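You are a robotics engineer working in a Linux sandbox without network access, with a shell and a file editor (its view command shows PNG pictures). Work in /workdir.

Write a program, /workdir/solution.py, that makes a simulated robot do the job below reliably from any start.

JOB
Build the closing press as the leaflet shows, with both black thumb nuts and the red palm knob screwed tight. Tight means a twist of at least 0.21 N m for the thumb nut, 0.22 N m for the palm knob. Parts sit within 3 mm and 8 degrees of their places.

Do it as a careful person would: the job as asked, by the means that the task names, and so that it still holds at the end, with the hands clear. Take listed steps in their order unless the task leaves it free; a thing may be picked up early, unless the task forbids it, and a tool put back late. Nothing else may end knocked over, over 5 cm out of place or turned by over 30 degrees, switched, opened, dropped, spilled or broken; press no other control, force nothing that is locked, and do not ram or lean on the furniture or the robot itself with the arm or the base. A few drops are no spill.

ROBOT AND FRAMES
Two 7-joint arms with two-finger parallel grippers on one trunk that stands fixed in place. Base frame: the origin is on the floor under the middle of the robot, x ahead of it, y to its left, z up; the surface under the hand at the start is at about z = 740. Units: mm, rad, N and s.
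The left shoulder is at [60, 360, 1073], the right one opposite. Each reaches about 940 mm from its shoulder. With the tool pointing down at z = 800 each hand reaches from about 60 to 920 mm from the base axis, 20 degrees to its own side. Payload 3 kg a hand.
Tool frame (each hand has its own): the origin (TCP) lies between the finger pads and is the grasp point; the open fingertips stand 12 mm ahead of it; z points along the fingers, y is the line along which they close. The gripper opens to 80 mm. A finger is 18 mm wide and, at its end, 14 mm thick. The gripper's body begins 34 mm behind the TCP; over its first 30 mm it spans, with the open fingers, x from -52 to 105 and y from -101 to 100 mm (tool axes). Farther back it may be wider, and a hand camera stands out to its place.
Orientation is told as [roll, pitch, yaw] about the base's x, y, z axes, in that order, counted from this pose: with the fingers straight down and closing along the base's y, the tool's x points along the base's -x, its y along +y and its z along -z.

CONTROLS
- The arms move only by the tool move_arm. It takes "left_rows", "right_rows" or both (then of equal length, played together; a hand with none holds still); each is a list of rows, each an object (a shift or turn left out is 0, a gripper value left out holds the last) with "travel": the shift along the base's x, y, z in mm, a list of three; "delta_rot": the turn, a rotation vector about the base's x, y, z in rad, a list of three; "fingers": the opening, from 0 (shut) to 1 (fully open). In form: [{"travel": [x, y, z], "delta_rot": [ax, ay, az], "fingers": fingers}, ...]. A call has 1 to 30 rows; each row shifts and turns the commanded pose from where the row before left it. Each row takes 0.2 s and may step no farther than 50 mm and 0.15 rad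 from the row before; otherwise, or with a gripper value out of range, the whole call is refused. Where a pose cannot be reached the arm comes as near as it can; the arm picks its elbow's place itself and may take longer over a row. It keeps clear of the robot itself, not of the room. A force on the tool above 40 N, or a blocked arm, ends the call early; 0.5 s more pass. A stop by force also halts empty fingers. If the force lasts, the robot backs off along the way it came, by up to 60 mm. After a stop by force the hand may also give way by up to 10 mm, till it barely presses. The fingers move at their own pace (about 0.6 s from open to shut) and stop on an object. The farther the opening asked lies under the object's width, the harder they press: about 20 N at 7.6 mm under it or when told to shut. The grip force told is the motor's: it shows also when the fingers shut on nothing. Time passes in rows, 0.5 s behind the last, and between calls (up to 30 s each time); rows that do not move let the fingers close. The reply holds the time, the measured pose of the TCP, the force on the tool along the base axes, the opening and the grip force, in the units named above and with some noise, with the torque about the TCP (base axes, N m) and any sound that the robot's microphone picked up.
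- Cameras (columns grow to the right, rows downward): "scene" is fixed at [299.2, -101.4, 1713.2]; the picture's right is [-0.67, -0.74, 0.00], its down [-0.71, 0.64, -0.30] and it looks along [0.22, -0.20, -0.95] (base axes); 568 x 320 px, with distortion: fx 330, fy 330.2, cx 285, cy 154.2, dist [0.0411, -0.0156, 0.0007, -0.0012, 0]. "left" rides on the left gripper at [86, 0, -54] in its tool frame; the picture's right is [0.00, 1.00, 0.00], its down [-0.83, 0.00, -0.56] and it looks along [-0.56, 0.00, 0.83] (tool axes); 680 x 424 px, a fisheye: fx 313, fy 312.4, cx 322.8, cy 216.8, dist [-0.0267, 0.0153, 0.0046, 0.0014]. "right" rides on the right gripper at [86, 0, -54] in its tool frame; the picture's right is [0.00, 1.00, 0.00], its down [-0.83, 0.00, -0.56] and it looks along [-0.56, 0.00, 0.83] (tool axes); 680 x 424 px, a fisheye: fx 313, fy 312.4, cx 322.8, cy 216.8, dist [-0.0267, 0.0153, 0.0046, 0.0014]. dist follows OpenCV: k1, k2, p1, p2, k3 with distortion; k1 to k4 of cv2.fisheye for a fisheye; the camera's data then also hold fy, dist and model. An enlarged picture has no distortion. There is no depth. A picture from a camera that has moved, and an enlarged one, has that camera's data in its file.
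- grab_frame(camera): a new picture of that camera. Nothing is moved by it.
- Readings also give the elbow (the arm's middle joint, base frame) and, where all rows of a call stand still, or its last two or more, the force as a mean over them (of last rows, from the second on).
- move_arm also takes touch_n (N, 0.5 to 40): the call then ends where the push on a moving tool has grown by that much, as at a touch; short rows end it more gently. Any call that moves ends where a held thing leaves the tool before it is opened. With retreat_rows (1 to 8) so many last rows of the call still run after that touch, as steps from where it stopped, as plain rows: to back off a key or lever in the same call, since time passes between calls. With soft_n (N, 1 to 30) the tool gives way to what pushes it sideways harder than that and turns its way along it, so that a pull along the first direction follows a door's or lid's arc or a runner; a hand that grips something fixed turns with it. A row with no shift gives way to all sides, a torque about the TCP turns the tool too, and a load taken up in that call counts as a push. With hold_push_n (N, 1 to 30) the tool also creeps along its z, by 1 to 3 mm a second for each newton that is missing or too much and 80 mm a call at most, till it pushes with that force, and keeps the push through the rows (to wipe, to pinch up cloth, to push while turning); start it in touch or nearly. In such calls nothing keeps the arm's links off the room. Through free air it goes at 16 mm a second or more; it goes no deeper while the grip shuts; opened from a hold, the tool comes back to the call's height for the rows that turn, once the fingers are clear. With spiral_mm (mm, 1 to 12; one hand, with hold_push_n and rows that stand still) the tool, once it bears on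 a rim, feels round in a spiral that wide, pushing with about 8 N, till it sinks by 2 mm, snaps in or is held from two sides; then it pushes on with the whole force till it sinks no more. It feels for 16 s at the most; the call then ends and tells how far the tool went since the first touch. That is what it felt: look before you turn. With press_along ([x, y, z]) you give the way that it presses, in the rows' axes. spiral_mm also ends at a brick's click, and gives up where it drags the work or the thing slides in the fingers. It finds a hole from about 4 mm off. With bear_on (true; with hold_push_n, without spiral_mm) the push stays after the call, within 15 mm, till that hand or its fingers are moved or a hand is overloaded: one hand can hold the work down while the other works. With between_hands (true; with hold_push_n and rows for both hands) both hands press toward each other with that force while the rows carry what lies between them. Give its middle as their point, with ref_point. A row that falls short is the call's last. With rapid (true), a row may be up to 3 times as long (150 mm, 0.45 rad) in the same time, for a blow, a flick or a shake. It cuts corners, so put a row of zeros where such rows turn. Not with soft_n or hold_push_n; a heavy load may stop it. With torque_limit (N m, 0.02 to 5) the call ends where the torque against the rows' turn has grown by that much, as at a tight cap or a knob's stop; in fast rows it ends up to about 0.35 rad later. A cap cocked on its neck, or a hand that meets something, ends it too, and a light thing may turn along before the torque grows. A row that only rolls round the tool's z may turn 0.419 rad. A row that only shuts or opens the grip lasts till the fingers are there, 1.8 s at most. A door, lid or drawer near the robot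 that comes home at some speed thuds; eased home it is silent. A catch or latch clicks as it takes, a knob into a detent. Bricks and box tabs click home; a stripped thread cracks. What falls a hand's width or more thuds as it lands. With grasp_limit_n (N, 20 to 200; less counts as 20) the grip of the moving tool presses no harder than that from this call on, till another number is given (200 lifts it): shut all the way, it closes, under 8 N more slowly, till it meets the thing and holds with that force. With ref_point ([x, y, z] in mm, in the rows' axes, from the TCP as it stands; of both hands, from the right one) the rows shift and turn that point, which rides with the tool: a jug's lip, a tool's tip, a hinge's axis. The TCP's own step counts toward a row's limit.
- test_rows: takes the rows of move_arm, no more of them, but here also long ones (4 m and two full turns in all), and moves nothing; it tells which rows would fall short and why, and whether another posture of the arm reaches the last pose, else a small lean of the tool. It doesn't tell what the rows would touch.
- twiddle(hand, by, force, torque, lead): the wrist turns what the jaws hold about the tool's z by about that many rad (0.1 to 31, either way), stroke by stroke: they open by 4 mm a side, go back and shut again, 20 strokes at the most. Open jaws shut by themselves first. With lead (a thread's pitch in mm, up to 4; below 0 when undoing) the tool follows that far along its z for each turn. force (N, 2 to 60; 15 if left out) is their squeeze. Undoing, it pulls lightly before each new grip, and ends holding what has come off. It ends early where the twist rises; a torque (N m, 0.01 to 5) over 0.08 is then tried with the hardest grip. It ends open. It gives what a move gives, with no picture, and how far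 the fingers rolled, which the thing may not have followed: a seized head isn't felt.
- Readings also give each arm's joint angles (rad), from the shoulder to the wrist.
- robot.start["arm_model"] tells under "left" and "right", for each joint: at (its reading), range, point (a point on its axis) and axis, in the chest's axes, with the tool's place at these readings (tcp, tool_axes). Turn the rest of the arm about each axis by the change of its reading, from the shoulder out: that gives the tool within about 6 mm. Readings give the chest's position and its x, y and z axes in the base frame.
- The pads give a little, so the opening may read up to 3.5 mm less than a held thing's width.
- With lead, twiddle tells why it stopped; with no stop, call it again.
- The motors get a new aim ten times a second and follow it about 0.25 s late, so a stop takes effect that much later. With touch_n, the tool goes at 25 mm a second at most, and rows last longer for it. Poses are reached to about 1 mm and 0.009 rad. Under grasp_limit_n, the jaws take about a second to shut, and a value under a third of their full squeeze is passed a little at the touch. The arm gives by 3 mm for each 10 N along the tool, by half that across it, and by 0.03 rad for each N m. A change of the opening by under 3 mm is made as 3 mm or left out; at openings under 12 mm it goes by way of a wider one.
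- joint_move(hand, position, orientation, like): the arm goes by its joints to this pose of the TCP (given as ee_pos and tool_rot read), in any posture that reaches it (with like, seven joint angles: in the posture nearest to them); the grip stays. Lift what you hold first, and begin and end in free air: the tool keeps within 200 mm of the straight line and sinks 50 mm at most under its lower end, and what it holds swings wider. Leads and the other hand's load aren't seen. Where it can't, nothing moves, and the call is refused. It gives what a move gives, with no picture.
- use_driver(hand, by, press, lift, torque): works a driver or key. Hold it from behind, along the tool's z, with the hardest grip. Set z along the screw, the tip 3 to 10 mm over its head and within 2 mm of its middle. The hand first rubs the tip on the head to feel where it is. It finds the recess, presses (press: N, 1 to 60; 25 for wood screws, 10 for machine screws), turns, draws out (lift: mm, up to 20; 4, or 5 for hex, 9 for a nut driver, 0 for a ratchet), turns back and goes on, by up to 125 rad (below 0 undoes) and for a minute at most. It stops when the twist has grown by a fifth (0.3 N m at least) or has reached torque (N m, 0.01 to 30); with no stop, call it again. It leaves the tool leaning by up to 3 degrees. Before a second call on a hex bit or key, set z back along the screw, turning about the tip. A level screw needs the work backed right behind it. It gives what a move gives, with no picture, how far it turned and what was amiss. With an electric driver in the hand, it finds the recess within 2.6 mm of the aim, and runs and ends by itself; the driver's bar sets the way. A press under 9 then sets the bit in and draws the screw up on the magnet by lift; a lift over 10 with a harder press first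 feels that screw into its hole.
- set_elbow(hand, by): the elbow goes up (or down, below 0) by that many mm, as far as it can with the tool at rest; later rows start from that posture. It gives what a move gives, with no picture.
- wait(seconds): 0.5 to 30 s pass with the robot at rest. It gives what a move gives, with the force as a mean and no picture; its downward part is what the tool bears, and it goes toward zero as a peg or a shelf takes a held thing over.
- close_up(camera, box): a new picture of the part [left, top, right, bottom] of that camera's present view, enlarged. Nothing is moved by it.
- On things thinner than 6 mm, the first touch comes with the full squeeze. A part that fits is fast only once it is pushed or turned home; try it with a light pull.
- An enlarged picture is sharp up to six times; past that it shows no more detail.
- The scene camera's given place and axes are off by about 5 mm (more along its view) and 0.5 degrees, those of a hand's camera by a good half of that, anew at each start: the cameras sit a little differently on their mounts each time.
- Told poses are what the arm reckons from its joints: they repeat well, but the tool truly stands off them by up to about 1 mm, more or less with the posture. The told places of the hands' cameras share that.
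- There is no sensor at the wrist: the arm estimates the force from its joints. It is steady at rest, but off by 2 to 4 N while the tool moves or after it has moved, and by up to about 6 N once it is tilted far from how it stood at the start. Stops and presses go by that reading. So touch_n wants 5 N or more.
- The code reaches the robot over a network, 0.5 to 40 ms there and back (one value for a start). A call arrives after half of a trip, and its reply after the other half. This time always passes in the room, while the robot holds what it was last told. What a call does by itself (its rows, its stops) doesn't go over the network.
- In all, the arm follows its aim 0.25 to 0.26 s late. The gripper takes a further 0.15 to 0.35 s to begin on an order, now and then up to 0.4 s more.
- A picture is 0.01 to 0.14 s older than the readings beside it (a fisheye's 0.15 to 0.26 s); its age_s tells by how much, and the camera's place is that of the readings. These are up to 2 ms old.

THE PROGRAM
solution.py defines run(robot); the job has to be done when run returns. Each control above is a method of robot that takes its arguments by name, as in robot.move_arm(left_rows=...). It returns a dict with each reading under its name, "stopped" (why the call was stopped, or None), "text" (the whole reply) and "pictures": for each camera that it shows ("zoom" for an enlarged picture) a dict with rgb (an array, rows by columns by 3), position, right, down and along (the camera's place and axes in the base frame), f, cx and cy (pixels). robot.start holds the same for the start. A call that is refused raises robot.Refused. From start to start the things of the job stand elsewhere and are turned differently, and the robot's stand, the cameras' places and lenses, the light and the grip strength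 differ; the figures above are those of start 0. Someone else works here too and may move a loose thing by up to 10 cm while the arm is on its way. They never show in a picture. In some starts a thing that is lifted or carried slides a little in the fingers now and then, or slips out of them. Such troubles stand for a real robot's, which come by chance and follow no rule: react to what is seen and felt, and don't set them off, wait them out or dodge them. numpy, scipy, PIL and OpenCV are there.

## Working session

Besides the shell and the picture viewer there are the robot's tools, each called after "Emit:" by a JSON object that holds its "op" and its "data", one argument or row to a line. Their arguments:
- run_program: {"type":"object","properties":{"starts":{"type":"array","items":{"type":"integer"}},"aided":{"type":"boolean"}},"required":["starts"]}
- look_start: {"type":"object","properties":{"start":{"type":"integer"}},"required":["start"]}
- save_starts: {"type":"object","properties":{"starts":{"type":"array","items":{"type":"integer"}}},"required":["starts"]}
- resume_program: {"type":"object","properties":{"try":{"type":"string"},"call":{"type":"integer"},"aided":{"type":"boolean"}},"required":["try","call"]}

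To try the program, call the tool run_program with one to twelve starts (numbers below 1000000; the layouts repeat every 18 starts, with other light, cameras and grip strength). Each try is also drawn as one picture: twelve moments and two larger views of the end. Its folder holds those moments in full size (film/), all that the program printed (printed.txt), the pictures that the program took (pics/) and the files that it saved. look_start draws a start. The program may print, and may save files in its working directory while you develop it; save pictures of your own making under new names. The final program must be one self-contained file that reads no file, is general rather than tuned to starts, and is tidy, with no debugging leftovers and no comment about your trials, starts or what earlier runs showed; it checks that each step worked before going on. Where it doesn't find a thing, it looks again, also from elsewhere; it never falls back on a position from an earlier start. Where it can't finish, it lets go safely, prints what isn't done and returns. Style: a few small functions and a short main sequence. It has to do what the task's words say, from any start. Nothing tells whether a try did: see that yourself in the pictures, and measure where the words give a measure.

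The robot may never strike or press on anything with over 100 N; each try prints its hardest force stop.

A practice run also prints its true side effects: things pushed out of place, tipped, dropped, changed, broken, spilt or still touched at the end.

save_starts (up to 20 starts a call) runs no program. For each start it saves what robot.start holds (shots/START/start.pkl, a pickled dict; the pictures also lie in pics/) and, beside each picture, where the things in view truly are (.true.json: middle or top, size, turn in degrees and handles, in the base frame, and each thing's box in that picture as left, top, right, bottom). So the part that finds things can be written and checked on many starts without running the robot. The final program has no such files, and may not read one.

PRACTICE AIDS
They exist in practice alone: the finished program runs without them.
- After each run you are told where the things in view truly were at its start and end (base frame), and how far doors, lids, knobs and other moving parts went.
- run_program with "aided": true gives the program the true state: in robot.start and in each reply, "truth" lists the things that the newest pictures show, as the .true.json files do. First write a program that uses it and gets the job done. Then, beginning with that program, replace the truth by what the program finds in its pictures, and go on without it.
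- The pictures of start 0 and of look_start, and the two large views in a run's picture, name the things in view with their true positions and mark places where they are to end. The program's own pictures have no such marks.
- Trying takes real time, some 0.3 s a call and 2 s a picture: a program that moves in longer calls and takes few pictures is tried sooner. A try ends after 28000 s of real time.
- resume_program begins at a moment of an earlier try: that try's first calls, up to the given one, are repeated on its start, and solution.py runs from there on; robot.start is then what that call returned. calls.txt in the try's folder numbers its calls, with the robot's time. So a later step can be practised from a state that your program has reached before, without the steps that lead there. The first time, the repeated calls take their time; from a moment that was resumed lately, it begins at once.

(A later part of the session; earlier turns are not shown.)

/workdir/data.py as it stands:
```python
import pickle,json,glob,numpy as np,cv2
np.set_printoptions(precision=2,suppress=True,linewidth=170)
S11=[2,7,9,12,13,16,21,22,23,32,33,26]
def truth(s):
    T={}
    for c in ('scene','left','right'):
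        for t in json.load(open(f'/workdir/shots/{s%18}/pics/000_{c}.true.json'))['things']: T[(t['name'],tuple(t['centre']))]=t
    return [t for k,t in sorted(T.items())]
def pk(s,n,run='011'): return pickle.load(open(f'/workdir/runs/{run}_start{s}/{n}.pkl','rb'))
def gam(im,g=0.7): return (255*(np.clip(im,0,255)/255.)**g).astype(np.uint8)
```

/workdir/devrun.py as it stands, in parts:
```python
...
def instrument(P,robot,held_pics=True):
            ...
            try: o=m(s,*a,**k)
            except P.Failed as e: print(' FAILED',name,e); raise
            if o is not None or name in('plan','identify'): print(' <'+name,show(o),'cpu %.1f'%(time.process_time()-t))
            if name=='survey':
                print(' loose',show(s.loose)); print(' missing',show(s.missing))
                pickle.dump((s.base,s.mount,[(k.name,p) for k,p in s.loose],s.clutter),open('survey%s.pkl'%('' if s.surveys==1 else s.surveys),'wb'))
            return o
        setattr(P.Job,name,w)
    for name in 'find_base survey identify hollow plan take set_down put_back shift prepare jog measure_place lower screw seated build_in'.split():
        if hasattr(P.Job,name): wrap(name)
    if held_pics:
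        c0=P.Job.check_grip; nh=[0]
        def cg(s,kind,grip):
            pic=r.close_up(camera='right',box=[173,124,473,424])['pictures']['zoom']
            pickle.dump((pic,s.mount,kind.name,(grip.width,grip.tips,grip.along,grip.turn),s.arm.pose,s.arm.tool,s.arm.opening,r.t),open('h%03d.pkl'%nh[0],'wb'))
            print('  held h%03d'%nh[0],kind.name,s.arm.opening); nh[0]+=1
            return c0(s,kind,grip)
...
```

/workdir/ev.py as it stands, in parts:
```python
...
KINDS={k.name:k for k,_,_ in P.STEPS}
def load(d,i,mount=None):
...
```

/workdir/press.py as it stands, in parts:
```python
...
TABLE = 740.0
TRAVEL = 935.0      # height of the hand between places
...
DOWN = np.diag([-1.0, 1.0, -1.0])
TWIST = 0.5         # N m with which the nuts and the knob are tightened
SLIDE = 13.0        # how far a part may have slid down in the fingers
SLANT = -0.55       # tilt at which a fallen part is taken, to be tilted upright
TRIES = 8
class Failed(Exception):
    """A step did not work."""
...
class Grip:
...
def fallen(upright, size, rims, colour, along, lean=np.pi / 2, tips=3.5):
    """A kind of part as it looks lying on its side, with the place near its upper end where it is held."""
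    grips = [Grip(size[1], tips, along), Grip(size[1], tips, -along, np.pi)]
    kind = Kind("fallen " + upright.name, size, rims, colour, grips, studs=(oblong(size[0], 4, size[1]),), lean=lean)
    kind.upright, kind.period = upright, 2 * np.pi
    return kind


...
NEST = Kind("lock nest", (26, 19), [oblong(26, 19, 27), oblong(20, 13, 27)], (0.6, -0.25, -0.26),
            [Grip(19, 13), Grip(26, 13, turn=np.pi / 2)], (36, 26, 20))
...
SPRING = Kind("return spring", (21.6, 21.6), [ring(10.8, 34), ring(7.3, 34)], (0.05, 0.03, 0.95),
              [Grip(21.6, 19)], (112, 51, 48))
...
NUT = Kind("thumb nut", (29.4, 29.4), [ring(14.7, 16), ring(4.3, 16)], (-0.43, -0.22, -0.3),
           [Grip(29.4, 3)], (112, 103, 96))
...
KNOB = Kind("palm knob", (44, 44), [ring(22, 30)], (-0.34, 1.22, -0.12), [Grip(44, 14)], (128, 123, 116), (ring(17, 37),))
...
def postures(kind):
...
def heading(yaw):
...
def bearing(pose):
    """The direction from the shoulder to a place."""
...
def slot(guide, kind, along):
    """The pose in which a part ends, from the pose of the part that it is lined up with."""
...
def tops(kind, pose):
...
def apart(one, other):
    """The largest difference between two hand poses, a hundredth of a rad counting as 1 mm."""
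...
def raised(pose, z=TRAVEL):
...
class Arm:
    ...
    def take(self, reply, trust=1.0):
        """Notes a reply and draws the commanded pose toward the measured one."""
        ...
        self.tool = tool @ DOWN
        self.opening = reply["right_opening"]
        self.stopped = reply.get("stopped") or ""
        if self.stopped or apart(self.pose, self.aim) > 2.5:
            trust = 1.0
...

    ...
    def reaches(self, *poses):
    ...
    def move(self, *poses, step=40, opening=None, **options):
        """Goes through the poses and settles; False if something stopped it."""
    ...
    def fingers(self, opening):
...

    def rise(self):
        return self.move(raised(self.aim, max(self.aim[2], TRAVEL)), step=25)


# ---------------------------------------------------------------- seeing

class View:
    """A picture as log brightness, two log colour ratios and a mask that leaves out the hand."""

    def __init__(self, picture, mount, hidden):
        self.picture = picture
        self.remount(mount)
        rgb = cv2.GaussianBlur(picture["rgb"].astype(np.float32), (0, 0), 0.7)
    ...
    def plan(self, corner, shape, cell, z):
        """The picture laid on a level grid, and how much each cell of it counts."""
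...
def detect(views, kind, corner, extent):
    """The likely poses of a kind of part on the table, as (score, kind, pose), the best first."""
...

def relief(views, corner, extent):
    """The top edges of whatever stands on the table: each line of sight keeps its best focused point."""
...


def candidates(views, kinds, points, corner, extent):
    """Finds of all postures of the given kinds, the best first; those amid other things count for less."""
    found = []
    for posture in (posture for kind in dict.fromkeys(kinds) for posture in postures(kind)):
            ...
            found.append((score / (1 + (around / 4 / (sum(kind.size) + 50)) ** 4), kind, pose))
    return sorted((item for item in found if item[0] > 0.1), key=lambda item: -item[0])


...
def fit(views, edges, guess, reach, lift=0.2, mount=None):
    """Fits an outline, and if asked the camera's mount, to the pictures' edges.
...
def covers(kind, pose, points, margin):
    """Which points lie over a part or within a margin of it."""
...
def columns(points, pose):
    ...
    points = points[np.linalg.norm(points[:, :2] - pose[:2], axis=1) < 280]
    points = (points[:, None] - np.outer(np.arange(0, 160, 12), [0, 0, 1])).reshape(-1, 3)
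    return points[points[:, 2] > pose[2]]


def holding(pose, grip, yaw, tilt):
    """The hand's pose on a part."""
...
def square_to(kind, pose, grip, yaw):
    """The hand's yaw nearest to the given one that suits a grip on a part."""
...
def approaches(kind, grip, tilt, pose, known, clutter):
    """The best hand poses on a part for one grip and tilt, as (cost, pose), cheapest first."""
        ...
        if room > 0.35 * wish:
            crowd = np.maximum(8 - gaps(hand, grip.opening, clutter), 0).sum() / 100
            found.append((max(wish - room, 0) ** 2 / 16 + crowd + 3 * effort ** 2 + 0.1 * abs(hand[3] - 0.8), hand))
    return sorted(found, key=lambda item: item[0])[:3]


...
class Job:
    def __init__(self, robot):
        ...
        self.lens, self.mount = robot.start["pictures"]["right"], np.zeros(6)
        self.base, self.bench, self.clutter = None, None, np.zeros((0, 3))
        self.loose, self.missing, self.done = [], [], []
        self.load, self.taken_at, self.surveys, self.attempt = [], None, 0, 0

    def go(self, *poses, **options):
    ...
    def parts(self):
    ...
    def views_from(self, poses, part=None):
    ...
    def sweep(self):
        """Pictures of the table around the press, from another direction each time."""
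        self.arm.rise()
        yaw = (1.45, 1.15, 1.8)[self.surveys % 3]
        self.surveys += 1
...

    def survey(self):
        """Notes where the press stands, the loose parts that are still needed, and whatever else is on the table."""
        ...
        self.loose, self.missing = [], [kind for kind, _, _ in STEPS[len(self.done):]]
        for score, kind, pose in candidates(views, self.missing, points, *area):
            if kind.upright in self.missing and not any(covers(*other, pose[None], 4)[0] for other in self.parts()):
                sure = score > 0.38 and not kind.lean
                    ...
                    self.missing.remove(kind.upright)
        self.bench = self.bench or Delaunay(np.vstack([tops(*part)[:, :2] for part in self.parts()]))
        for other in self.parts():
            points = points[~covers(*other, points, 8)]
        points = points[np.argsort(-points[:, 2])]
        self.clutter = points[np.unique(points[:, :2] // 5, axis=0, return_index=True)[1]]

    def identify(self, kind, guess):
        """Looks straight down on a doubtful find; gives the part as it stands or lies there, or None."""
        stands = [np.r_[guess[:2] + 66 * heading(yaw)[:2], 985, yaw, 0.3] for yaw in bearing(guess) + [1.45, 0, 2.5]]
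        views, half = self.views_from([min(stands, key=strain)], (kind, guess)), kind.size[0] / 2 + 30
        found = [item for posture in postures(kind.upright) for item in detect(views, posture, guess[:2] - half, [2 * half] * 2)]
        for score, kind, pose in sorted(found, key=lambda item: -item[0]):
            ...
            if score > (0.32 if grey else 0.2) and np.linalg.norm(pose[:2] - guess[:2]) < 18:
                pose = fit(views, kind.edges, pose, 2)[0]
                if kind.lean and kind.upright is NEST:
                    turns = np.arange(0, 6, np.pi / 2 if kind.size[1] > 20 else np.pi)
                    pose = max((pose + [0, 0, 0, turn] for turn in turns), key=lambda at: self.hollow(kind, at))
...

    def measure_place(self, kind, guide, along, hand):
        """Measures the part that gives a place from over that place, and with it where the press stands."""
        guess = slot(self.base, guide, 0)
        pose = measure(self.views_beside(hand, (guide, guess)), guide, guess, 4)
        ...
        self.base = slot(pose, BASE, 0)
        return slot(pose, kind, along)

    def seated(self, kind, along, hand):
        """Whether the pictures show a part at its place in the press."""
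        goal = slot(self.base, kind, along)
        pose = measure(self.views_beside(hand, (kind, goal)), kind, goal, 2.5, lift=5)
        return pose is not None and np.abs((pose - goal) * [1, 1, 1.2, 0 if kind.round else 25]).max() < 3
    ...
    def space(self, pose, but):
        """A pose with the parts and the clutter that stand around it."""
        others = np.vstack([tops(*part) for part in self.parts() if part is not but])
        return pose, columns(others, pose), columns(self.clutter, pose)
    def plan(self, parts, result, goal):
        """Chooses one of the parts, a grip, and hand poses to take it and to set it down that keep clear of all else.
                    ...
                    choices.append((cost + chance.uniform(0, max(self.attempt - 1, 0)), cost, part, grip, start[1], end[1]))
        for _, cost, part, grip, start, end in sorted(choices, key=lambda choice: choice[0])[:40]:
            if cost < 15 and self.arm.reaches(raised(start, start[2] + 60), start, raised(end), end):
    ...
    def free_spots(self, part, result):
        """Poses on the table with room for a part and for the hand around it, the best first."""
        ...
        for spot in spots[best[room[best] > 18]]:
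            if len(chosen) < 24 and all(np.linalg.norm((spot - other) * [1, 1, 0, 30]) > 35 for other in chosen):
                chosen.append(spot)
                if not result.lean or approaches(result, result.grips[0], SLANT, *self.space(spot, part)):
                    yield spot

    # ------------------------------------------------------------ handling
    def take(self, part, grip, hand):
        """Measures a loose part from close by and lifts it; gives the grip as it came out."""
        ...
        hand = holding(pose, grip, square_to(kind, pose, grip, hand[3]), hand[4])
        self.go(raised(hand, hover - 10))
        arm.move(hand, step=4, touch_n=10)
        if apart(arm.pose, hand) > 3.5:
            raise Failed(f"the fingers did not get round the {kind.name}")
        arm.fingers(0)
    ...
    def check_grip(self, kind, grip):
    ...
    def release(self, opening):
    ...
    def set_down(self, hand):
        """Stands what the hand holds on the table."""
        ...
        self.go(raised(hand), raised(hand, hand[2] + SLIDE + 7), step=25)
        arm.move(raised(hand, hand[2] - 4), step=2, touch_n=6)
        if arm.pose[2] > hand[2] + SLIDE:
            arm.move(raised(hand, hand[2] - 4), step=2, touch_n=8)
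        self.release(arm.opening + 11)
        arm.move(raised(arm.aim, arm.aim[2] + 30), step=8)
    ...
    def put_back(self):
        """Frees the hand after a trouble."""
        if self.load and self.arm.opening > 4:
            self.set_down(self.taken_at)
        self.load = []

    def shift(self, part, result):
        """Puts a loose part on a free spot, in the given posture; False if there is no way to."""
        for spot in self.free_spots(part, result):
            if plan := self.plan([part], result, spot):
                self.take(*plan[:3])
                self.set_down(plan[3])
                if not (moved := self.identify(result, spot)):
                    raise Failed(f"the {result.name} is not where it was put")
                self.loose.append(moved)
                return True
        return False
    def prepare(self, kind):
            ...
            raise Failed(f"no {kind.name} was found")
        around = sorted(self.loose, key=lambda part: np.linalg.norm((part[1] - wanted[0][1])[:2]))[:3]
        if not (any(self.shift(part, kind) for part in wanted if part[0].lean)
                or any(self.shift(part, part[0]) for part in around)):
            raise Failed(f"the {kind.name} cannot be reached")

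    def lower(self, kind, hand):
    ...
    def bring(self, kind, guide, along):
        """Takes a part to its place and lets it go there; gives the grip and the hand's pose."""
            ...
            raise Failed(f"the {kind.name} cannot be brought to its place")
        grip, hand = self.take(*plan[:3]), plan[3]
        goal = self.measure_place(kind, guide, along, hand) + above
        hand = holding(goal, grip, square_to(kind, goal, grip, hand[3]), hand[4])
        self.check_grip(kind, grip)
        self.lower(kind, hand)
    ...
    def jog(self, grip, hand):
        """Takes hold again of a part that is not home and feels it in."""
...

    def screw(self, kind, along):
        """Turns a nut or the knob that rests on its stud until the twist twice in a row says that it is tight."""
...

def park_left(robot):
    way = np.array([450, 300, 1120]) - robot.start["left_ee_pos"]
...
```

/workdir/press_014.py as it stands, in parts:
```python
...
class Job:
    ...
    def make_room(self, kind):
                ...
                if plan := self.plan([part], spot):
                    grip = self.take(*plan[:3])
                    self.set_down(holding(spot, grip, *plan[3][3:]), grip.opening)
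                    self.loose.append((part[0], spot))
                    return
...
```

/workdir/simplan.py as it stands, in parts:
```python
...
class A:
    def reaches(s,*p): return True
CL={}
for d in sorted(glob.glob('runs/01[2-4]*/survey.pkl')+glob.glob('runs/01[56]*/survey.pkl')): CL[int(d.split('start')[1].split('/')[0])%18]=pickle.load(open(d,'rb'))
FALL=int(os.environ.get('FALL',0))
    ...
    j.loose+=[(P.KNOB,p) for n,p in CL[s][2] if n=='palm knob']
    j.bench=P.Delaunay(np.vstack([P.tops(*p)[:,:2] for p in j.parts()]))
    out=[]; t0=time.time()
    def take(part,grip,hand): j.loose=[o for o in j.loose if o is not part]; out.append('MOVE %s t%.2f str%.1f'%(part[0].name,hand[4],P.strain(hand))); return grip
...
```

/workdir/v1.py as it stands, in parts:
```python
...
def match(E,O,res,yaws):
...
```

```bash
cd /workdir && grep -B4 "die block is not in the fingers" runs/017_start124/log.txt | grep -E "#[0-9]+ t" | sed -E 's/ +/ /g; s/ el\[[^]]*\]//; s/ T\[[^]]*\]//; s/\{.right j.*//' | cut -c1-170; python fl.py runs/017_start125 0 99999 | grep -A75 "DROPPED ret" | grep -E "fit f|identify \(|<plan \(|Looking|stopped|DROP| 1G .*gf[1-9]" | sed -E 's/rot\[[^]]*\] //; s/ d \[[^]]*\]//; s/F\[[^]]*\] //' | cut -c1-135 | head -34;  python fl.py runs/017_start125 0 99999 | grep -A45 "DROPPED thumb" | grep -E "meas|twid|Looking" | sed -E "s/\{'by.*\} ->//; s/rot\[[^]]*\] //; s/F\[[^]]*\] //" | cut -c1-135 | head -20
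```

```text
 #58 t99 move_3 -> [ 338.3 -225.3 777.8] rot[ 0. 0.15 -1.27] F[-0. 1. 1.] op44.8 gf0 
 #59 t101 move_8{'touch_n': 10} -> [ 338.2 -225.4 757.6] rot[ 0. 0.15 -1.27] F[ 1. -0. 0.] op44.8 gf0 
 #60 t102 move_1{'grasp_limit_n': 60} -> [ 338.3 -225.4 757.7] rot[ 0. 0.15 -1.27] F[1. 0. 0.] op35.7 gf28 
 #61 t103 move_10 -> [ 338.4 -226.4 831.2] rot[ 0. 0.15 -1.28] F[1. 0. 1.] op2.7 gf0 stopped in row 4 (right hand): the held thing left the tool; the commanded pose is no
DROPPED return spring
 #218 t340 1G -> [ 429.8 -456.4 831.5] op0.0 gf20 
Looking again: the return spring is not in the fingers.
 fit f048 return spring v86-86 [ 433.33 -451.14 740. -0.12] q 0.32
 <identify (return spring [ 433.33 -451.14 740. -0.12])
 fit f049 punch v87-87 [312.33 -22.2 740. -0.26] q 0.80
 <identify (punch [312.33 -22.2 740. -0.26])
 <plan ((return spring [ 433.3 -451.1 740. -0.12]) Grip(22,19.0,0.0,0.00) [ 433.3 -451.1 771. 0.8 0. ] [ 498.6 -391.3 822. 0.8 0. ])
 #264 t422 1G -> [ 435.7 -452.7 773.2] op0.0 gf21 
Looking again: the return spring is not in the fingers.
 fit f059 return spring v106-106 [ 435.06 -453.01 740. -0.25] q 0.34
 <identify (return spring [ 435.06 -453.01 740. -0.25])
 <plan ((return spring [ 435.0 -453.0 740. -0.25]) Grip(22,19.0,0.0,0.00) [ 435.0 -453.0 771. 0.8 0. ] [ 498.6 -391.3 822. 0.7 0. ])
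 #307 t498 1G -> [ 435.9 -452.5 773.2] op0.0 gf21 
Looking again: the return spring is not in the fingers.
 fit f070 fallen return spring v125-125 [ 447.91 -449.39 740. 0.85] q 0.46
 <identify (fallen return spring [ 447.91 -449.39 740. 0.85])
 fit f071 punch v126-126 [312.19 -22.21 740. -0.26] q 0.85
 <identify (punch [312.19 -22.21 740. -0.26])
 <plan ((return spring [ 333.6 -519.9 739.9 0.15]) Grip(22,19.0,0.0,0.00) [ 333.6 -519.9 770.9 0.4 0. ] [ 498.6 -391.3 822. 0.8 0. ])
 #352 t580 1G -> [ 333.1 -519.4 771. ] op20.5 gf27 
 <plan ((fallen return spring [ 447.9 -449.3 740. 0.85]) Grip(22,3.5,-14.0,0.00) [ 438.7 -459.9 755.5 0.8 0. ] [648.9 -79.6 755.5 3.1 0
 #371 t609 1G -> [ 439.1 -459.5 755.8] op20.5 gf27 
 #375 t621 15T6 -> [649.7 -79.5 755.8] op20.5 gf27 stopped in row 13
Looking again: the fallen return spring is not where it was put.
 fit f082 return spring v150-150 [631.14 -79.33 740. -0.2 ] q 0.30
 <identify (return spring [631.14 -79.33 740. -0.2 ])
 fit f083 punch v151-151 [311.52 -22.66 740. -0.25] q 0.79
 <identify (punch [311.52 -22.66 740. -0.25])
 <plan ((return spring [631.1 -79.3 740. -0.2 ]) Grip(22,19.0,0.0,0.00) [631.1 -79.3 771. 0.2 0. ] [ 494.3 -231.8 822. 0.8 0. ])
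 #426 t712 1G -> [630.7 -80.9 772.9] op0.0 gf21 
Looking again: the return spring is not in the fingers.
 fit f093 return spring v170-170 [641.56 -73.42 740. -0.01] q 0.24
 <identify (return spring [641.56 -73.42 740. -0.01])
Looking again: the thumb nut is not in the fingers.
 meas f138 thumb nut v257-258 [ 507.26 -559.07 739.94 0.18] d [ 0.19 1.14 -0. -0.02] q [0.85 0.82] 
 meas f139 ram plate v259-260 [ 495.77 -311.16 824.01 1.61] d [-1.4 -0.11 0.01 0.69] q [0.71 0.88] 
 #713 t1289 twidd0 [ 498.6 -391.4 856. ] op43.3 gf0 {'fingers rolled': 20.071, 'strokes': 7}
 #714 t1351 twidd0 [ 498.3 -391.5 852.9] op42.4 gf0 {'fingers rolled': 15.708, 'strokes': 6}
 #715 t1402 twidd0 [ 497.1 -390.5 853.7] op42.4 gf0 it turns too hard, or the strokes slip, at abo
 #716 t1452 twidd0 [ 496.2 -391. 855.6] op44.3 gf0 the twist at the wrist rose to the torque asked f
 #717 t1517 twidd0 [ 492.3 -390.7 861.5] op42.4 gf0 the twist at the wrist rose to the torque aske
 meas f140 thumb nut v261-262 [ 499.2 -392.75 836.65 1.69] d [ 0.37 -1.66 0.65 4.7 ] q [0.08 0.18] NONE
Looking again: the thumb nut is not at its place.
 #765 t1639 twidd0 [ 492.3 -391.9 859. ] op44.5 gf0 the twist at the wrist rose to the torque asked for
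 #766 t1669 twidd0 [ 491.9 -392. 858.7] op44.5 gf0 the twist at the wrist rose to the torque asked fo
 meas f147 thumb nut v280-281 [ 491.67 -391.76 836.95 1.46] d [-0.88 0.9 0.95 -6.1 ] q [0.77 0.79] 
 meas f148 thumb nut v282-283 [ 550.83 -563.9 739.96 -0.57] d [-0.97 -0.18 -0. -6.87] q [0.82 0.59] 
 meas f149 ram plate v284-285 [ 493.84 -311.5 824.02 1.55] d [ 0.54 1.17 0.02 -0.48] q [0.72 0.66] 
 #791 t1766 twidd0 [ 494.1 -230.5 859.6] op31.7 gf0 {'fingers rolled': 17.628, 'strokes': 6}
 #792 t1825 twidd0 [ 494. -231.5 859.7] op29.8 gf0 {'fingers rolled': 15.708, 'strokes': 6}
```

```bash
cd /workdir && cp press.py press_017.py && python - <<'E'
import re,glob
# how many failed reach tests precede a found plan?
from collections import Counter
c=Counter()
for d in glob.glob('runs/01[47]_*'):
    n=0
    for l in open(d+'/log.txt').read().split('\n')[:3000]:
        if l.startswith(' >plan'): n=0
        elif 'test_rows' in l: n+=1
        elif l.startswith(' <plan'): c[(n,'None' in l[:14])]+=1
print(sorted(c.items()))
E
cat > idtest.py <<'E'
# offline: identify on stored zooms
from ev import *
def run(d,v,kind,guess):
    j=P.Job.__new__(P.Job); view=load(d,v); j.views_from=lambda poses,part=None:[view]; j.hollow=lambda k,a:0
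    r=j.identify(kind,np.r_[guess,740,0]); return (r[0].name,r[1]) if r else None
import re
for d in sorted(glob.glob('runs/017_*')):
    L=open(d+'/log.txt').read().split('\n')[:9000]; n=0
    for i,l in enumerate(L):
        m=re.match(r' >identify t\d+ #(\d+) \(([a-z ]+) \[\s*(\S+)\s+(\S+)',l)
        if m and ('spring' in m[2] or 'collar' in m[2]):
            res=next(x for x in L[i:] if x.startswith(' <identify')); k=[q for q in list(KINDS.values())+P.FALLEN if q.name==m[2]][0]
            g=np.array([float(m[3]),float(m[4])])
            # the zoom taken for it: nearest camera position among zooms from that height
            best=None
            mv=[x for x in L[i:i+4] if '-> [' in x]
            fitv=[re.search(r' v(\d+)-',x) for x in L[i:L.index(res,i)] if ' fit ' in x]
            prev=[re.search(r' v\d+-(\d+)',x) for x in L[:i] if re.search(r' v\d+-(\d+)',x)][-1]
            v=int(fitv[0][1]) if fitv else int(prev[1])+1
            print(d[-3:],v,g,'was',re.sub(' +',' ',res[11:-8])[:60],'now',run(d,v,k,g))
E
```

```text
[((0, False), 388), ((0, True), 1986), ((2, False), 1), ((40, True), 57)]
```

```bash
cd /workdir && python - <<'E'
s=open('press.py').read()
def rep(a,b):
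    global s
    assert s.count(a)==1,(s.count(a),a)
    s=s.replace(a,b)
rep('''TWIST = 0.5         # N m with which the nuts and the knob are tightened
''','''SNUG, TIGHT = 0.3, 0.45  # N m to which a nut or the knob is run down, and then nipped up
''')
rep('''    grips = [Grip(size[1], tips, along), Grip(size[1], tips, -along, np.pi)]
''','''    grips = [Grip(size[1], tips, along), Grip(size[1], tips, -along, np.pi)]
    grips += [Grip(size[0], tips, turn=turn) for turn in (np.pi / 2, -np.pi / 2)]
''')
rep('''    def rise(self):
        return self.move(raised(self.aim, max(self.aim[2], TRAVEL)), step=25)
''','''    def rise(self):
        return self.move(raised(self.aim, max(self.aim[2], TRAVEL)), step=25)

    def unwind(self):
        """Goes back to the start's pose and posture, since steep tilts can leave a joint at its end."""
        start = self.robot.start
        self.rise()
        self.move(np.r_[start["right_ee_pos"], 0, 0])
        with suppress(self.robot.Refused):
            self.take(self.robot.joint_move(hand="right", position=list(start["right_ee_pos"]), orientation=[0, 0, 0],
                                            like=list(start["right_joint angles"])))
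''')
rep('''def relief(views, corner, extent):''','''def lying_spring(view, guess):
    """The pose of a spring that lies on its side, from its patch of colour since its coils hide its outline; or None."""
    corner, colour = guess[:2] - 50, np.array(SPRING.colour[1:])
    hue = view.plan(corner, (200, 200), 0.5, TABLE + 14)[0][..., 1:]
    patch = np.uint8((hue - np.median(hue, axis=(0, 1))) @ colour > 0.5 * colour @ colour)
    patch = cv2.morphologyEx(patch, cv2.MORPH_CLOSE, np.ones((7, 7)))
    for outline in cv2.findContours(patch, cv2.RETR_EXTERNAL, cv2.CHAIN_APPROX_NONE)[0]:
        centre, sides, angle = cv2.minAreaRect(np.float32(corner + 0.5 * outline[:, 0, ::-1]))
        if np.linalg.norm(centre - guess[:2]) < 20 and 30 < max(sides) < 42 and 18 < min(sides) < 27:
            return np.r_[centre, TABLE, np.radians(angle + 90 * (sides[1] > sides[0]))]
    return None


def relief(views, corner, extent):''')
rep('''def candidates(views, kinds, points, corner, extent):
    """Finds of all postures of the given kinds, the best first; those amid other things count for less."""
''','''def candidates(views, kinds, points, corner, extent):
    """Finds of all postures of the given kinds; those amid other things count for less."""
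''')
rep('''    return sorted((item for item in found if item[0] > 0.1), key=lambda item: -item[0])
''','''    return [item for item in found if item[0] > 0.1]
''')
rep('''    points = (points[:, None] - np.outer(np.arange(0, 160, 12), [0, 0, 1])).reshape(-1, 3)
''','''    points = (points[:, None] - np.outer(np.arange(0, 260, 12), [0, 0, 1])).reshape(-1, 3)
''')
rep('''.sum() / 100
''','''.sum() / (35 if kind.lean else 100)
''')
rep('''        self.base, self.bench, self.clutter = None, None, np.zeros((0, 3))
''','''        self.base, self.bench, self.clutter, self.bumps = None, None, np.zeros((0, 3)), []
''')
rep('''        self.arm.rise()
        yaw = (1.45''','''        self.arm.unwind()
        yaw = (1.45''')
rep('''        for score, kind, pose in candidates(views, self.missing, points, *area):
''','''        found = candidates(views, self.missing, points, *area)
        for score, kind, pose in sorted(found, key=lambda item: -item[0] / (1 + self.foreign(*item[1:])))[:60]:
''')
rep('''        self.bench = self.bench or Delaunay(np.vstack([tops(*part)[:, :2] for part in self.parts()]))
        for other in self.parts():
            points = points[~covers(*other, points, 8)]
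        points = points[np.argsort(-points[:, 2])]
        self.clutter = points[np.unique(points[:, :2] // 5, axis=0, return_index=True)[1]]
''','''        self.note_clutter(points)

    def foreign(self, kind, pose):
        """Above 0 for a find that lies where something other than a part was seen before."""
        return min(covers(kind, pose, self.clutter, 0).sum() / 4, 3)

    def note_clutter(self, points):
        """Keeps the tops of all that is not a part, and the stretch of the table that the parts show to be there."""
        if self.bench is None:
            spread = np.vstack([tops(*part)[:, :2] for part in self.parts()])
            self.bench = Delaunay(0.85 * spread + 0.15 * self.base[:2])
        for other in self.parts():
            points = points[~covers(*other, points, 8)]
        points[points[:, 2] > TABLE + 124, 2] = TABLE + 250  # what is this tall goes on beyond the search
        points = points[np.argsort(-points[:, 2])]
        self.clutter = points[np.unique(points[:, :2] // 5, axis=0, return_index=True)[1]]
''')
rep('''        stands = [np.r_[guess[:2] + 66 * heading(yaw)[:2], 985, yaw, 0.3] for yaw in bearing(guess) + [1.45, 0, 2.5]]
        views, half = self.views_from([min(stands, key=strain)], (kind, guess)), kind.size[0] / 2 + 30
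''','''        stands = [np.r_[guess[:2] + 66 * heading(yaw)[:2], 1005, yaw, 0.3] for yaw in bearing(guess) + [1.45, 0, 2.5]]
        views, half = self.views_from([min(stands, key=strain)], (kind, guess)), kind.size[0] / 2 + 30
        if kind.upright is SPRING and (pose := lying_spring(views[0], guess)) is not None:
            return postures(SPRING)[1], pose
''')
rep('''                pose = fit(views, kind.edges, pose, 2)[0]
                if kind.lean and kind.upright is NEST:
''','''                pose, quality = fit(views, kind.edges, pose, 2)
                if quality < 0.2:
                    continue
                if kind.lean and kind.upright is NEST:
''')
rep('''    def measure_place(self, kind, guide, along, hand):
        """Measures the part that gives a place from over that place, and with it where the press stands."""
''','''    def over_place(self, kind, guide, along, grip, hand):
        """Measures the part that gives a place, and with it the press; corrects the hand's pose for letting go there."""
''')
rep('''        return slot(pose, kind, along)

''','''        goal = slot(pose, kind, along) + [0, 0, kind.let_go - kind.seat, 0]
        return holding(goal, grip, square_to(kind, goal, grip, hand[3]), hand[4])

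''')
rep('''        """Whether the pictures show a part at its place in the press."""
        goal = slot(self.base, kind, along)
''','''        """Whether the pictures show a part at its place in the press; each attempt looks from another side."""
        goal, hand = slot(self.base, kind, along), hand + [0, 0, 0, 0.3 * (self.attempt % 3), 0]
        self.arm.rise()
''')
rep('''[tops(*part) for part in self.parts() if part is not but])''','''[tops(*part) for part in self.parts() if part is not but] + self.bumps)''')
rep('''choice[0])[:40]:''','''choice[0])[:8]:''')
rep('''if len(chosen) < 24 and all(np.linalg.norm((spot - other) * [1, 1, 0, 30]) > 35 for other in chosen):
                chosen.append(spot)
''','''if len(chosen) < 24 and all(np.linalg.norm((spot - other) * [1, 1, 0, 30]) > 35 for other in chosen):
                chosen.append(spot)
''')
rep('''        self.go(raised(hand, hover - 10))
        arm.move(hand, step=4, touch_n=10)
        if apart(arm.pose, hand) > 3.5:
''','''        self.go(raised(hand, arm.aim[2]))
        arm.move(hand, step=4, touch_n=10)
        if apart(arm.pose, hand) > 3.5:
            tips = np.array(list(product((-12, 0, 12), np.array([-1, 1]) * (grip.opening / 2 + 7), [10])))
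            self.bumps.append(tips @ arm.tool.T + arm.pose[:3])
''')
rep('''        arm.move(raised(hand, hand[2] - 4), step=2, touch_n=6)
        if arm.pose[2] > hand[2] + SLIDE:
            arm.move(raised(hand, hand[2] - 4), step=2, touch_n=8)
''','''        for touch in (7, 9):
            arm.move(raised(hand, hand[2] - 8), step=2, touch_n=touch)
            if arm.pose[2] < hand[2] + SLIDE:
                break
''')
rep('''    def shift(self, part, result):
        """Puts a loose part on a free spot, in the given posture; False if there is no way to."""
        for spot in self.free_spots(part, result):
            if plan := self.plan([part], result, spot):
                self.take(*plan[:3])
                self.set_down(plan[3])
''','''    def shift(self, part, result, away=None):
        """Puts a loose part on a free spot, in the given posture and away from a place; False if there is no way to."""
        for spot in self.free_spots(part, result):
            if (away is None or np.linalg.norm((spot - away)[:2]) > 130) and (plan := self.plan([part], result, spot)):
                self.take(*plan[:3])
                self.set_down(plan[3])
                self.arm.unwind()
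''')
rep('''        around = sorted(self.loose, key=lambda part: np.linalg.norm((part[1] - wanted[0][1])[:2]))[:3]
        if not (any(self.shift(part, kind) for part in wanted if part[0].lean)
                or any(self.shift(part, part[0]) for part in around)):
            raise Failed(f"the {kind.name} cannot be reached")
''','''        around = [part for part in self.loose if covers(*wanted[0], tops(*part), 45).any() and part[0].upright is not kind]
        if not (any(self.shift(part, kind) for part in wanted if part[0].lean)
                or any(self.shift(part, part[0]) for part in wanted)
                or any(self.shift(part, part[0], wanted[0][1]) for part in around)):
            self.bumps = []
            raise Failed(f"the {kind.name} cannot be reached")
''')
rep('''        grip, hand = self.take(*plan[:3]), plan[3]
        goal = self.measure_place(kind, guide, along, hand) + above
        hand = holding(goal, grip, square_to(kind, goal, grip, hand[3]), hand[4])
''','''        grip = self.take(*plan[:3])
        hand = self.over_place(kind, guide, along, grip, plan[3])
''')
a=s.index('    def screw(self'); b=s.index('def park_left')
s=s[:a]+'''    def screw(self, kind, along, travel):
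        """Runs a nut or the knob down its stud by about the given way till it is snug, and nips it up."""
        arm, goal = self.arm, slot(self.base, kind, along)
        hand = holding(goal + [0, 0, 2, 0], kind.grips[0], bearing(goal) + 1.8, 0)
        if not travel:
            self.go(raised(hand), opening=kind.grips[0].opening)
        self.go(raised(hand, hand[2] + travel), step=10)
        for _ in range(5):
            arm.take(self.robot.twiddle(hand="right", by=31, force=20, torque=SNUG, lead=1.25 if travel else 0.1))
            if arm.stopped:
                break
        if "torque asked for" not in arm.stopped and "too hard" not in arm.stopped:
            raise Failed(f"the {kind.name} did not get snug")
        self.go(np.r_[arm.pose[:2], hand[2:]])
        arm.fingers(0)
        self.check_grip(kind, kind.grips[0])
        arm.take(self.robot.move_arm(right_rows=[{"delta_rot": [0, 0, -0.035]}] * 20, torque_limit=TIGHT))
        self.release(kind.grips[0].opening)
        arm.rise()

    def build_in(self, kind, guide, along):
        """One step of the leaflet. After a trouble the table is looked over afresh, and the step is taken up again."""
        left, threaded, self.bumps = None, kind in (NUT, KNOB), []
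        for self.attempt in range(TRIES):
            try:
                if self.attempt or not self.surveys:
                    self.put_back()
                    self.survey()
                if fresh := not (left and kind in self.missing):
                    left = None
                    left = self.bring(kind, guide, along)
                else:
                    left = left[0], self.over_place(kind, guide, along, *left)
                if threaded:
                    self.screw(kind, along, fresh * (kind.let_go - kind.seat))
                    self.over_place(kind, guide, along, *left)
                elif not fresh and not self.seated(kind, along, left[1]):
                    self.jog(*left)
                if not self.seated(kind, along, left[1]):
                    raise Failed(f"the {kind.name} is not at its place")
                return self.done.append((kind, guide, along))
            except (Failed, self.robot.Refused) as trouble:
                print(f"Looking again: {trouble}.")
        raise Failed(f"the {kind.name} could not be built in")


'''+s[b:]
rep('''        if self.load and self.arm.opening > 4:
            self.set_down(self.taken_at)
        self.load = []
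''','''        if self.load and self.arm.opening > 4:
            self.set_down(self.taken_at)
        elif self.arm.gripping:
            self.release(self.arm.opening + 9)
        self.load = []
''')
rep('''        self.opening = reply["right_opening"]
''','''        self.opening, self.gripping = reply["right_opening"], reply["right_grip_force"] > 3
''')
open('press.py','w').write(s)
E
sed -i "s/jog measure_place lower/jog over_place lower/" devrun.py; python idtest.py 2>&1 | sed -E 's/ +/ /g' | cut -c1-170
```

```text
122 85 [ 426.73 -521.77] was (fallen return spring [ 425.89 -521.69 740. 4.2 ]) now ('fallen return spring', array([ 426.29, -520.96, 740. , 1.06]))
122 92 [ 680. -470.] was (fallen return spring [ 687.22 -476.61 740. 4.69]) now ('fallen return spring', array([ 681.76, -470.27, 740. , 0.04]))
122 109 [ 684.01 -471.18] was (fallen return spring [ 676.1 -478.15 740. 4.94]) now ('fallen return spring', array([ 682. , -471.11, 740. , 0.04]))
122 126 [ 685.01 -471.18] was (fallen return spring [ 688.22 -477.23 740. 1.54]) now ('fallen return spring', array([ 682.74, -470.96, 740. , 0.04]))
122 143 [ 685.01 -471.18] was (fallen return spring [ 675.96 -477.42 740. 4.8 ]) now ('fallen return spring', array([ 682.68, -470.38, 740. , 0.03]))
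122 160 [ 686.01 -471.18] was (fallen return spring [ 689.13 -476.47 740. 1.54]) now ('fallen return spring', array([ 683.68, -469.74, 740. , 0.03]))
122 177 [ 686.01 -470.18] was (fallen return spring [ 676.67 -476.6 740. 4.76]) now ('fallen return spring', array([ 683.76, -469.68, 740. , 3.14]))
122 194 [ 687.01 -470.18] was (fallen return spring [ 689.17 -476.59 740. 1.54]) now ('fallen return spring', array([ 683.51, -469.68, 740. , 3.14]))
122 211 [ 687.01 -468.18] was (return spring [ 675.97 -467.95 740. 0.14]) now ('fallen return spring', array([ 684.24, -467.76, 740. , 3.1 ]))
123 131 [ 425. -350.] was (stop collar [ 425.22 -350.9 740. 0.09]) now ('stop collar', array([ 425.22, -350.9 , 740. , 0.09]))
123 137 [ 470. -410.] was (stop collar [ 470.45 -410.68 740. 0.03]) now ('stop collar', array([ 470.45, -410.68, 740. , 0.03]))
123 266 [ 710. -170.] was None now None
124 94 [333.84 -32.03] was (fallen stop collar [334.21 -29.91 740. 3.86]) now ('fallen stop collar', array([334.21, -29.91, 740. , 3.86]))
124 101 [ 515. -110.] was None now None
125 86 [ 438.51 -445.37] was (return spring [ 433.33 -451.14 740. -0.12]) now ('fallen return spring', array([ 438.68, -444.53, 740. , 0.85]))
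125 106 [ 440.51 -446.37] was (return spring [ 435.06 -453.01 740. -0.25]) now ('fallen return spring', array([ 440.62, -445.52, 740. , 0.85]))
125 125 [ 446.51 -451.37] was (fallen return spring [ 447.91 -449.39 740. 0.85]) now ('fallen return spring', array([ 447.11, -450.4 , 740. , 0.85]))
125 133 [635. -80.] was None now ('fallen return spring', array([637.81, -79.26, 740. , 0.03]))
125 150 [638.57 -80.86] was (return spring [631.14 -79.33 740. -0.2 ]) now ('fallen return spring', array([637.63, -79.13, 740. , 0.03]))
125 170 [639.57 -69.86] was (return spring [641.56 -73.42 740. -0.01]) now ('fallen return spring', array([637.19, -69.89, 740. , 0.05]))
125 189 [638.57 -70.86] was (fallen return spring [637.29 -69.98 740. 3.19]) now ('fallen return spring', array([636.22, -70.03, 740. , 0.06]))
125 190 [ 620. -125.] was (return spring [ 610.96 -125.38 740. -0.13]) now ('fallen return spring', array([ 620.05, -124.39, 740. , 0.04]))
125 209 [ 619.57 -118.86] was (fallen return spring [ 617.71 -118.53 740. 3.99]) now ('fallen return spring', array([ 618.56, -117.62, 740. , 0.85]))
```

```bash
cd /workdir && python - <<'E'
from ev import *
for d,v,g in(('runs/017_start123',266,(710,-170)),('runs/017_start124',101,(515,-110)),('runs/017_start123',131,(425,-350))):
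    view=load(d,v); g=np.array(g,float)
    for k in P.postures(P.COLLAR):
        print(v,k.name,[(round(s,2),p[:2]) for s,_,p in P.detect([view],k,g-41,[82,82])[:2]])
E
python vv.py 123:266 124:101 123:131 121:250
```

```text
266 stop collar [(np.float64(0.18), array([ 710., -171.]))]
266 fallen stop collar [(np.float64(0.09), array([ 713., -172.])), (np.float64(0.05), array([ 705., -163.]))]
101 stop collar [(np.float64(0.05), array([ 515., -112.]))]
101 fallen stop collar [(np.float64(0.08), array([ 514., -110.])), (np.float64(0.03), array([513., -90.]))]
131 stop collar [(np.float64(0.7), array([ 425., -351.]))]
131 fallen stop collar [(np.float64(0.11), array([ 424., -352.])), (np.float64(0.03), array([ 440., -371.]))]
```

View /workdir/pics/t.png

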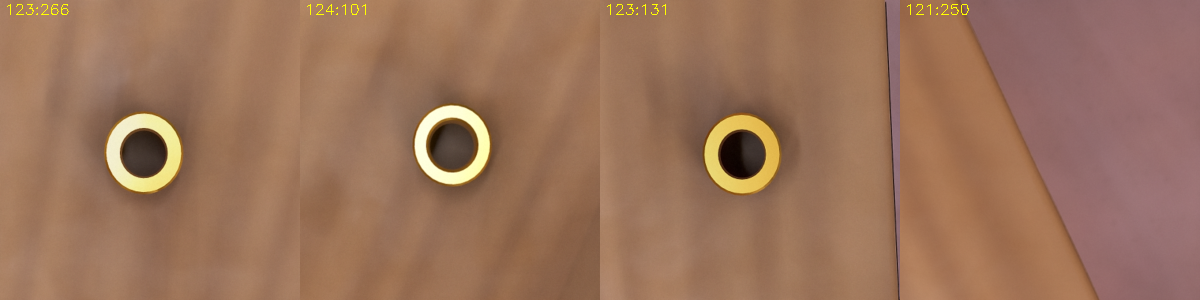

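```bash
cd /workdir && python - <<'E'
s=open('press.py').read()
a='''                if not (moved := self.identify(result, spot)):
                    raise Failed(f"the {result.name} is not where it was put")
                self.loose.append(moved)
'''
b='''                self.loose.append(self.identify(result, spot) or (result, spot))
'''
assert a in s
open('press.py','w').write(s.replace(a,b))
s=open('simplan.py').read()
s=s.replace("    def reaches(s,*p): return True\n","    def reaches(s,*p): return True\n    def unwind(s): pass\n")
s=s.replace("    j.bench=P.Delaunay(np.vstack([P.tops(*p)[:,:2] for p in j.parts()]))\n","    j.bench=None; j.bumps=[]; j.note_clutter(j.clutter.copy())\n")
open('simplan.py','w').write(s)
E
export OMP_NUM_THREADS=1; (python simplan.py 0 1 2 3 4 5 6 7 8 > /tmp/a.txt 2>&1 & python simplan.py 9 10 11 12 13 14 15 16 17 > /tmp/b.txt 2>&1; wait); cat /tmp/a.txt /tmp/b.txt | sed -E 's/ room [0-9/]+//g; s/ str 0.0\/0.0//g'; export FALL=3; (python simplan.py 18 19 20 21 22 23 24 25 26 > /tmp/a.txt 2>&1 & python simplan.py 27 28 29 30 31 32 33 34 35 > /tmp/b.txt 2>&1; wait); cat /tmp/a.txt /tmp/b.txt | grep -E "FAIL|Error" | sed -E 's/[a-z]+ g[0-9] t[-0-9.]+ room [0-9/]+ str [0-9./]+;? ?//g; s/ to t[-0-9.]+ str[0-9.]+;//g; s/fallen /f./g'
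```

```text
0 14s nest g0 t0.45; MOVE lock nest t0.00 str0.0; to t0.00 str0.0
1 14s 
2 27s MOVE die block t0.30 str1.1; to t0.30 str0.0; MOVE keeper bar t0.15 str0.0; to t0.15 str0.0; MOVE die block t0.00 str0.2; to t0.00 str0.0; nest g0 t0.00 str 0.0/0.7; spring g0 t0.45; spring g0 t0.60 str 0.1/0.0; plate g1 t0.00; FAIL keeper bar the keeper bar cannot be reached; knob g0 t0.45 str 0.5/0.0
3 18s spring g0 t0.45; plate g3 t0.00
4 17s MOVE punch t0.00 str0.0; to t0.00 str0.0; FAIL die block the die block cannot be reached; MOVE lock nest t0.00 str0.0; to t0.00 str0.0
5 19s plate g3 t0.00; punch g0 t0.30
6 21s plate g3 t0.00; nut g0 t-0.30
7 13s nest g0 t0.00 str 1.1/0.0; plate g3 t0.00; bar g1 t0.00
8 13s MOVE lock nest t0.00 str0.0; to t0.00 str0.0; plate g1 t0.00
9 16s plate g3 t0.00; bar g1 t0.00
10 19s block g1 t0.45; pin g0 t0.30; nest g0 t0.45 str 0.6/0.0; MOVE lock nest t0.30 str0.5; to t0.30 str0.0; plate g3 t0.00; punch g0 t0.45
11 20s pin g0 t0.45; nest g0 t0.45; plate g1 t0.00; punch g0 t0.30; bar g1 t0.00
12 19s block g1 t0.45; spring g0 t-0.30 str 0.8/0.0; bar g1 t0.00
13 16s nest g0 t0.45 str 0.3/0.0; plate g3 t0.00; nut g0 t-0.30 str 0.1/0.0
14 15s nest g0 t0.30; plate g3 t0.00
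15 14s nest g0 t0.30; plate g3 t0.00; knob g0 t0.30
16 16s MOVE lock nest t-0.30 str0.9; to t-0.30 str0.0; plate g4 t0.00
17 12s nest g0 t0.45; spring g0 t0.30
20 39s MOVE die block t0.30 str1.1; MOVE keeper bar t0.15 str0.0; MOVE die block t0.00 str0.2; [FALL f.lock nest]; MOVE f.lock nest t0.00 str0.0; MOVE f.lock nest t-0.55 str0.0; [FALL f.punch]; MOVE f.punch t0.00 str0.0; MOVE f.punch t0.00 str0.0; MOVE f.punch t-0.55 str0.0; FAIL keeper bar the keeper bar cannot be reached; [FALL f.palm knob]; MOVE f.palm knob t-0.55 str0.7; to t0.81 str0.0
21 22s [FALL f.lock nest]; MOVE f.lock nest t0.00 str0.0; MOVE f.lock nest t0.00 str0.0; MOVE f.lock nest t0.00 str0.0; MOVE f.lock nest t0.00 str0.0; MOVE f.lock nest t0.00 str0.0; FAIL lock nest cannot unpack non-iterable NoneType object; [FALL f.stop collar]; MOVE f.stop collar t0.30 str0.2; MOVE f.stop collar t-0.55 str0.0; [FALL f.return spring]; MOVE f.return spring t-0.55 str0.6; 
22 18s MOVE punch t0.00 str0.0; FAIL die block the die block cannot be reached; [FALL f.lock nest]; MOVE f.lock nest t-0.15 str0.0; MOVE f.lock nest t-0.55 str0.0; [FALL f.return spring]; MOVE f.return spring t-0.55 str0.0; to t1.02 str0.0
23 26s [FALL f.locating pin]; MOVE keeper bar t0.30 str0.0; MOVE punch t0.30 str0.0; MOVE f.locating pin t0.45 str0.0; MOVE f.locating pin t0.30 str0.0; MOVE f.locating pin t-0.55 str0.4; FAIL locating pin cannot unpack non-iterable NoneType object; [FALL f.stop collar]; MOVE f.stop collar t0.15 str0.0; MOVE f.stop collar t0.30 str0.0; MOVE f.stop collar t-0.55 str0.0; [FALL f.return spring]; MOVE f.return spring t0.00 str0.0; MOVE f.return spring t-0.55 str0.0; 
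28 25s [FALL f.lock nest]; MOVE lock nest t0.30 str0.5; MOVE f.lock nest t0.30 str0.4; MOVE f.lock nest t0.00 str0.0; MOVE f.lock nest t0.00 str0.0; MOVE f.lock nest t0.00 str0.0; MOVE f.lock nest t0.00 str0.0; FAIL lock nest cannot unpack non-iterable NoneType object; [FALL f.stop collar]; MOVE f.stop collar t0.00 str0.0; MOVE f.stop collar t-0.55 str0.0; [FALL f.punch]; MOVE f.punch t0.60 str0.0; MOVE f.punch t-0.55 str1.1; to t0.93 str0.0
```

```bash
cd /workdir && python - <<'E'
from ev import *
from scipy.cluster.hierarchy import fclusterdata
CL={}
for d in sorted(glob.glob('runs/01[2-4]*/survey.pkl')+glob.glob('runs/01[56]*/survey.pkl')): CL[int(d.split('start')[1].split('/')[0])%18]=pickle.load(open(d,'rb'))
for s in (0,2,4,5,8,10,16):
    base,_,_,c=CL[s]; t=c[c[:,2]>864]; out=[]
    if len(t)>1:
        l=fclusterdata(t[:,:2],25,criterion='distance')
        for k in set(l): q=t[l==k]-np.r_[base[:2],740]; out.append('%d x%.0f..%.0f y%.0f..%.0f z%.0f'%(len(q),q[:,0].min(),q[:,0].max(),q[:,1].min(),q[:,1].max(),q[:,2].max()))
    print(s,out)
E
```

```text
0 ['5 x-301..-295 y-153..-147 z136', '4 x-297..-293 y23..27 z136', '9 x-201..-189 y115..131 z136', '4 x-153..-151 y407..423 z128', '3 x39..41 y379..385 z128', '4 x289..295 y-187..-183 z132', '43 x279..295 y-67..11 z136', '29 x279..297 y-155..-93 z136', '8 x283..295 y43..53 z136', '39 x275..293 y79..133 z136', '10 x271..293 y233..241 z136', '14 x267..283 y161..205 z132', '27 x189..221 y265..287 z136', '5 x259..275 y353..355 z132', '5 x259..279 y323..323 z136']
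2 ['2 x-161..-159 y423..425 z128', '4 x165..179 y273..273 z132', '16 x237..289 y331..337 z136', '12 x251..283 y-159..-155 z136', '46 x247..269 y-127..-65 z136', '27 x247..273 y221..265 z136', '164 x243..289 y-39..195 z136']
4 ['95 x275..297 y-67..133 z136', '35 x255..291 y159..203 z136', '2 x293..297 y-133..-133 z132', '12 x289..297 y-181..-163 z136', '5 x177..191 y245..247 z136', '12 x191..217 y275..277 z136', '9 x257..277 y355..357 z132', '5 x265..283 y323..325 z136', '22 x-211..-207 y361..411 z136', '4 x-189..-185 y-295..-283 z136', '12 x-111..-109 y-21..11 z132']
5 ['24 x273..297 y241..277 z136', '5 x255..273 y303..305 z136', '27 x249..279 y335..353 z136', '9 x239..267 y-151..-147 z132', '41 x249..273 y-111..-57 z136', '5 x271..279 y199..201 z132', '119 x261..295 y-27..173 z136', '5 x-15..-7 y-381..-379 z128', '7 x-149..-143 y-51..-43 z136', '10 x-217..-213 y35..51 z136', '8 x-285..-273 y109..119 z136', '12 x-251..-239 y135..151 z136', '7 x-289..-283 y-113..-99 z132', '22 x-219..-203 y-227..-197 z136']
8 ['4 x267..273 y325..329 z128', '13 x287..297 y-243..-197 z136', '26 x257..279 y61..133 z136', '68 x271..297 y-131..29 z136', '10 x-3..13 y-379..-365 z136', '7 x-295..-289 y381..395 z132', '4 x-255..-251 y149..157 z136', '8 x-297..-281 y115..133 z136', '5 x-219..-211 y-193..-191 z132', '9 x-291..-277 y-139..-127 z132', '2 x-243..-241 y-95..-95 z136', '10 x-243..-239 y-143..-127 z136']
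10 ['8 x-301..-289 y-175..-171 z136', '13 x233..255 y343..353 z136', '9 x239..255 y311..313 z136', '19 x233..279 y-143..-135 z136', '45 x231..257 y-109..-49 z136', '170 x253..297 y-23..279 z136']
16 ['7 x-271..-267 y-101..-89 z132', '6 x-221..-219 y363..377 z136', '4 x-221..-221 y409..423 z136', '6 x27..31 y393..401 z132', '8 x243..277 y343..345 z136', '7 x269..283 y-261..-257 z136', '50 x259..285 y-225..-167 z136', '125 x253..287 y-141..61 z136', '7 x263..271 y87..97 z132', '22 x253..285 y123..163 z136', '1 x51..51 y-97..-97 z128']
```

```bash
cd /workdir && python - <<'E'
s=open('press.py').read()
a='''        points[points[:, 2] > TABLE + 124, 2] = TABLE + 250  # what is this tall goes on beyond the search
'''
assert a in s
s=s.replace(a,'').replace("np.arange(0, 260, 12)","np.arange(0, 160, 12)")
a='''                if not result.lean or approaches(result, result.grips[0], SLANT, *self.space(spot, part)):
                    yield spot
'''
b='''                if not result.lean or any(cost < 4 for cost, _ in approaches(result, result.grips[0], SLANT, *self.space(spot, part))):
                    yield spot
'''
assert a in s
s=s.replace(a,b).replace("if len(chosen) < 24 and","if len(chosen) < 40 and")
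open('press.py','w').write(s)
E
export OMP_NUM_THREADS=1; (python simplan.py 0 2 4 8 > /tmp/a.txt 2>&1 & python simplan.py 10 11 12 16 > /tmp/b.txt 2>&1; wait); cat /tmp/a.txt /tmp/b.txt | sed -E 's/ room [0-9/]+//g; s/ str 0.0\/0.0//g'; export FALL=3; (python simplan.py 18 19 20 21 22 23 24 25 26 > /tmp/a.txt 2>&1 & python simplan.py 27 28 29 30 31 32 33 34 35 > /tmp/b.txt 2>&1; wait); cat /tmp/a.txt /tmp/b.txt | grep -E "FAIL|Error" | sed -E 's/[a-z]+ g[0-9] t[-0-9.]+ room [0-9/]+ str [0-9./]+;? ?//g; s/ to t[-0-9.]+ str[0-9.]+;//g; s/fallen /f./g'
```

```text
0 14s nest g0 t0.45; MOVE lock nest t0.00 str0.0; to t0.00 str0.0
2 24s MOVE die block t0.30 str1.1; to t0.30 str0.0; MOVE keeper bar t0.15 str0.0; to t0.15 str0.0; MOVE die block t0.00 str0.2; to t0.00 str0.0; nest g0 t0.00 str 0.0/0.7; spring g0 t0.45; spring g0 t0.60 str 0.1/0.0; plate g1 t0.00; FAIL keeper bar the keeper bar cannot be reached; knob g0 t0.45 str 0.5/0.0
4 13s MOVE lock nest t0.00 str0.0; to t0.00 str0.0
8 13s MOVE lock nest t0.00 str0.0; to t0.00 str0.0; plate g1 t0.00
10 16s block g1 t0.45; pin g0 t0.30; nest g0 t0.45 str 0.6/0.0; MOVE lock nest t0.30 str0.5; to t0.30 str0.0; plate g3 t0.00; punch g0 t0.45
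11 17s pin g0 t0.30; nest g0 t0.45; plate g1 t0.00; punch g0 t0.30; bar g1 t0.00
12 16s block g1 t0.45; spring g0 t-0.30 str 0.8/0.0; bar g1 t0.00
16 14s MOVE lock nest t-0.30 str0.9; to t-0.30 str0.0; plate g4 t0.00
20 30s MOVE die block t0.30 str1.1; MOVE keeper bar t0.15 str0.0; MOVE die block t0.00 str0.2; [FALL f.lock nest]; MOVE f.lock nest t0.00 str0.0; MOVE f.lock nest t-0.55 str0.0; [FALL f.punch]; MOVE f.punch t0.00 str0.0; MOVE f.punch t-0.55 str0.0; FAIL keeper bar the keeper bar cannot be reached; [FALL f.palm knob]; MOVE f.palm knob t-0.55 str0.7; to t0.81 str0.0
```

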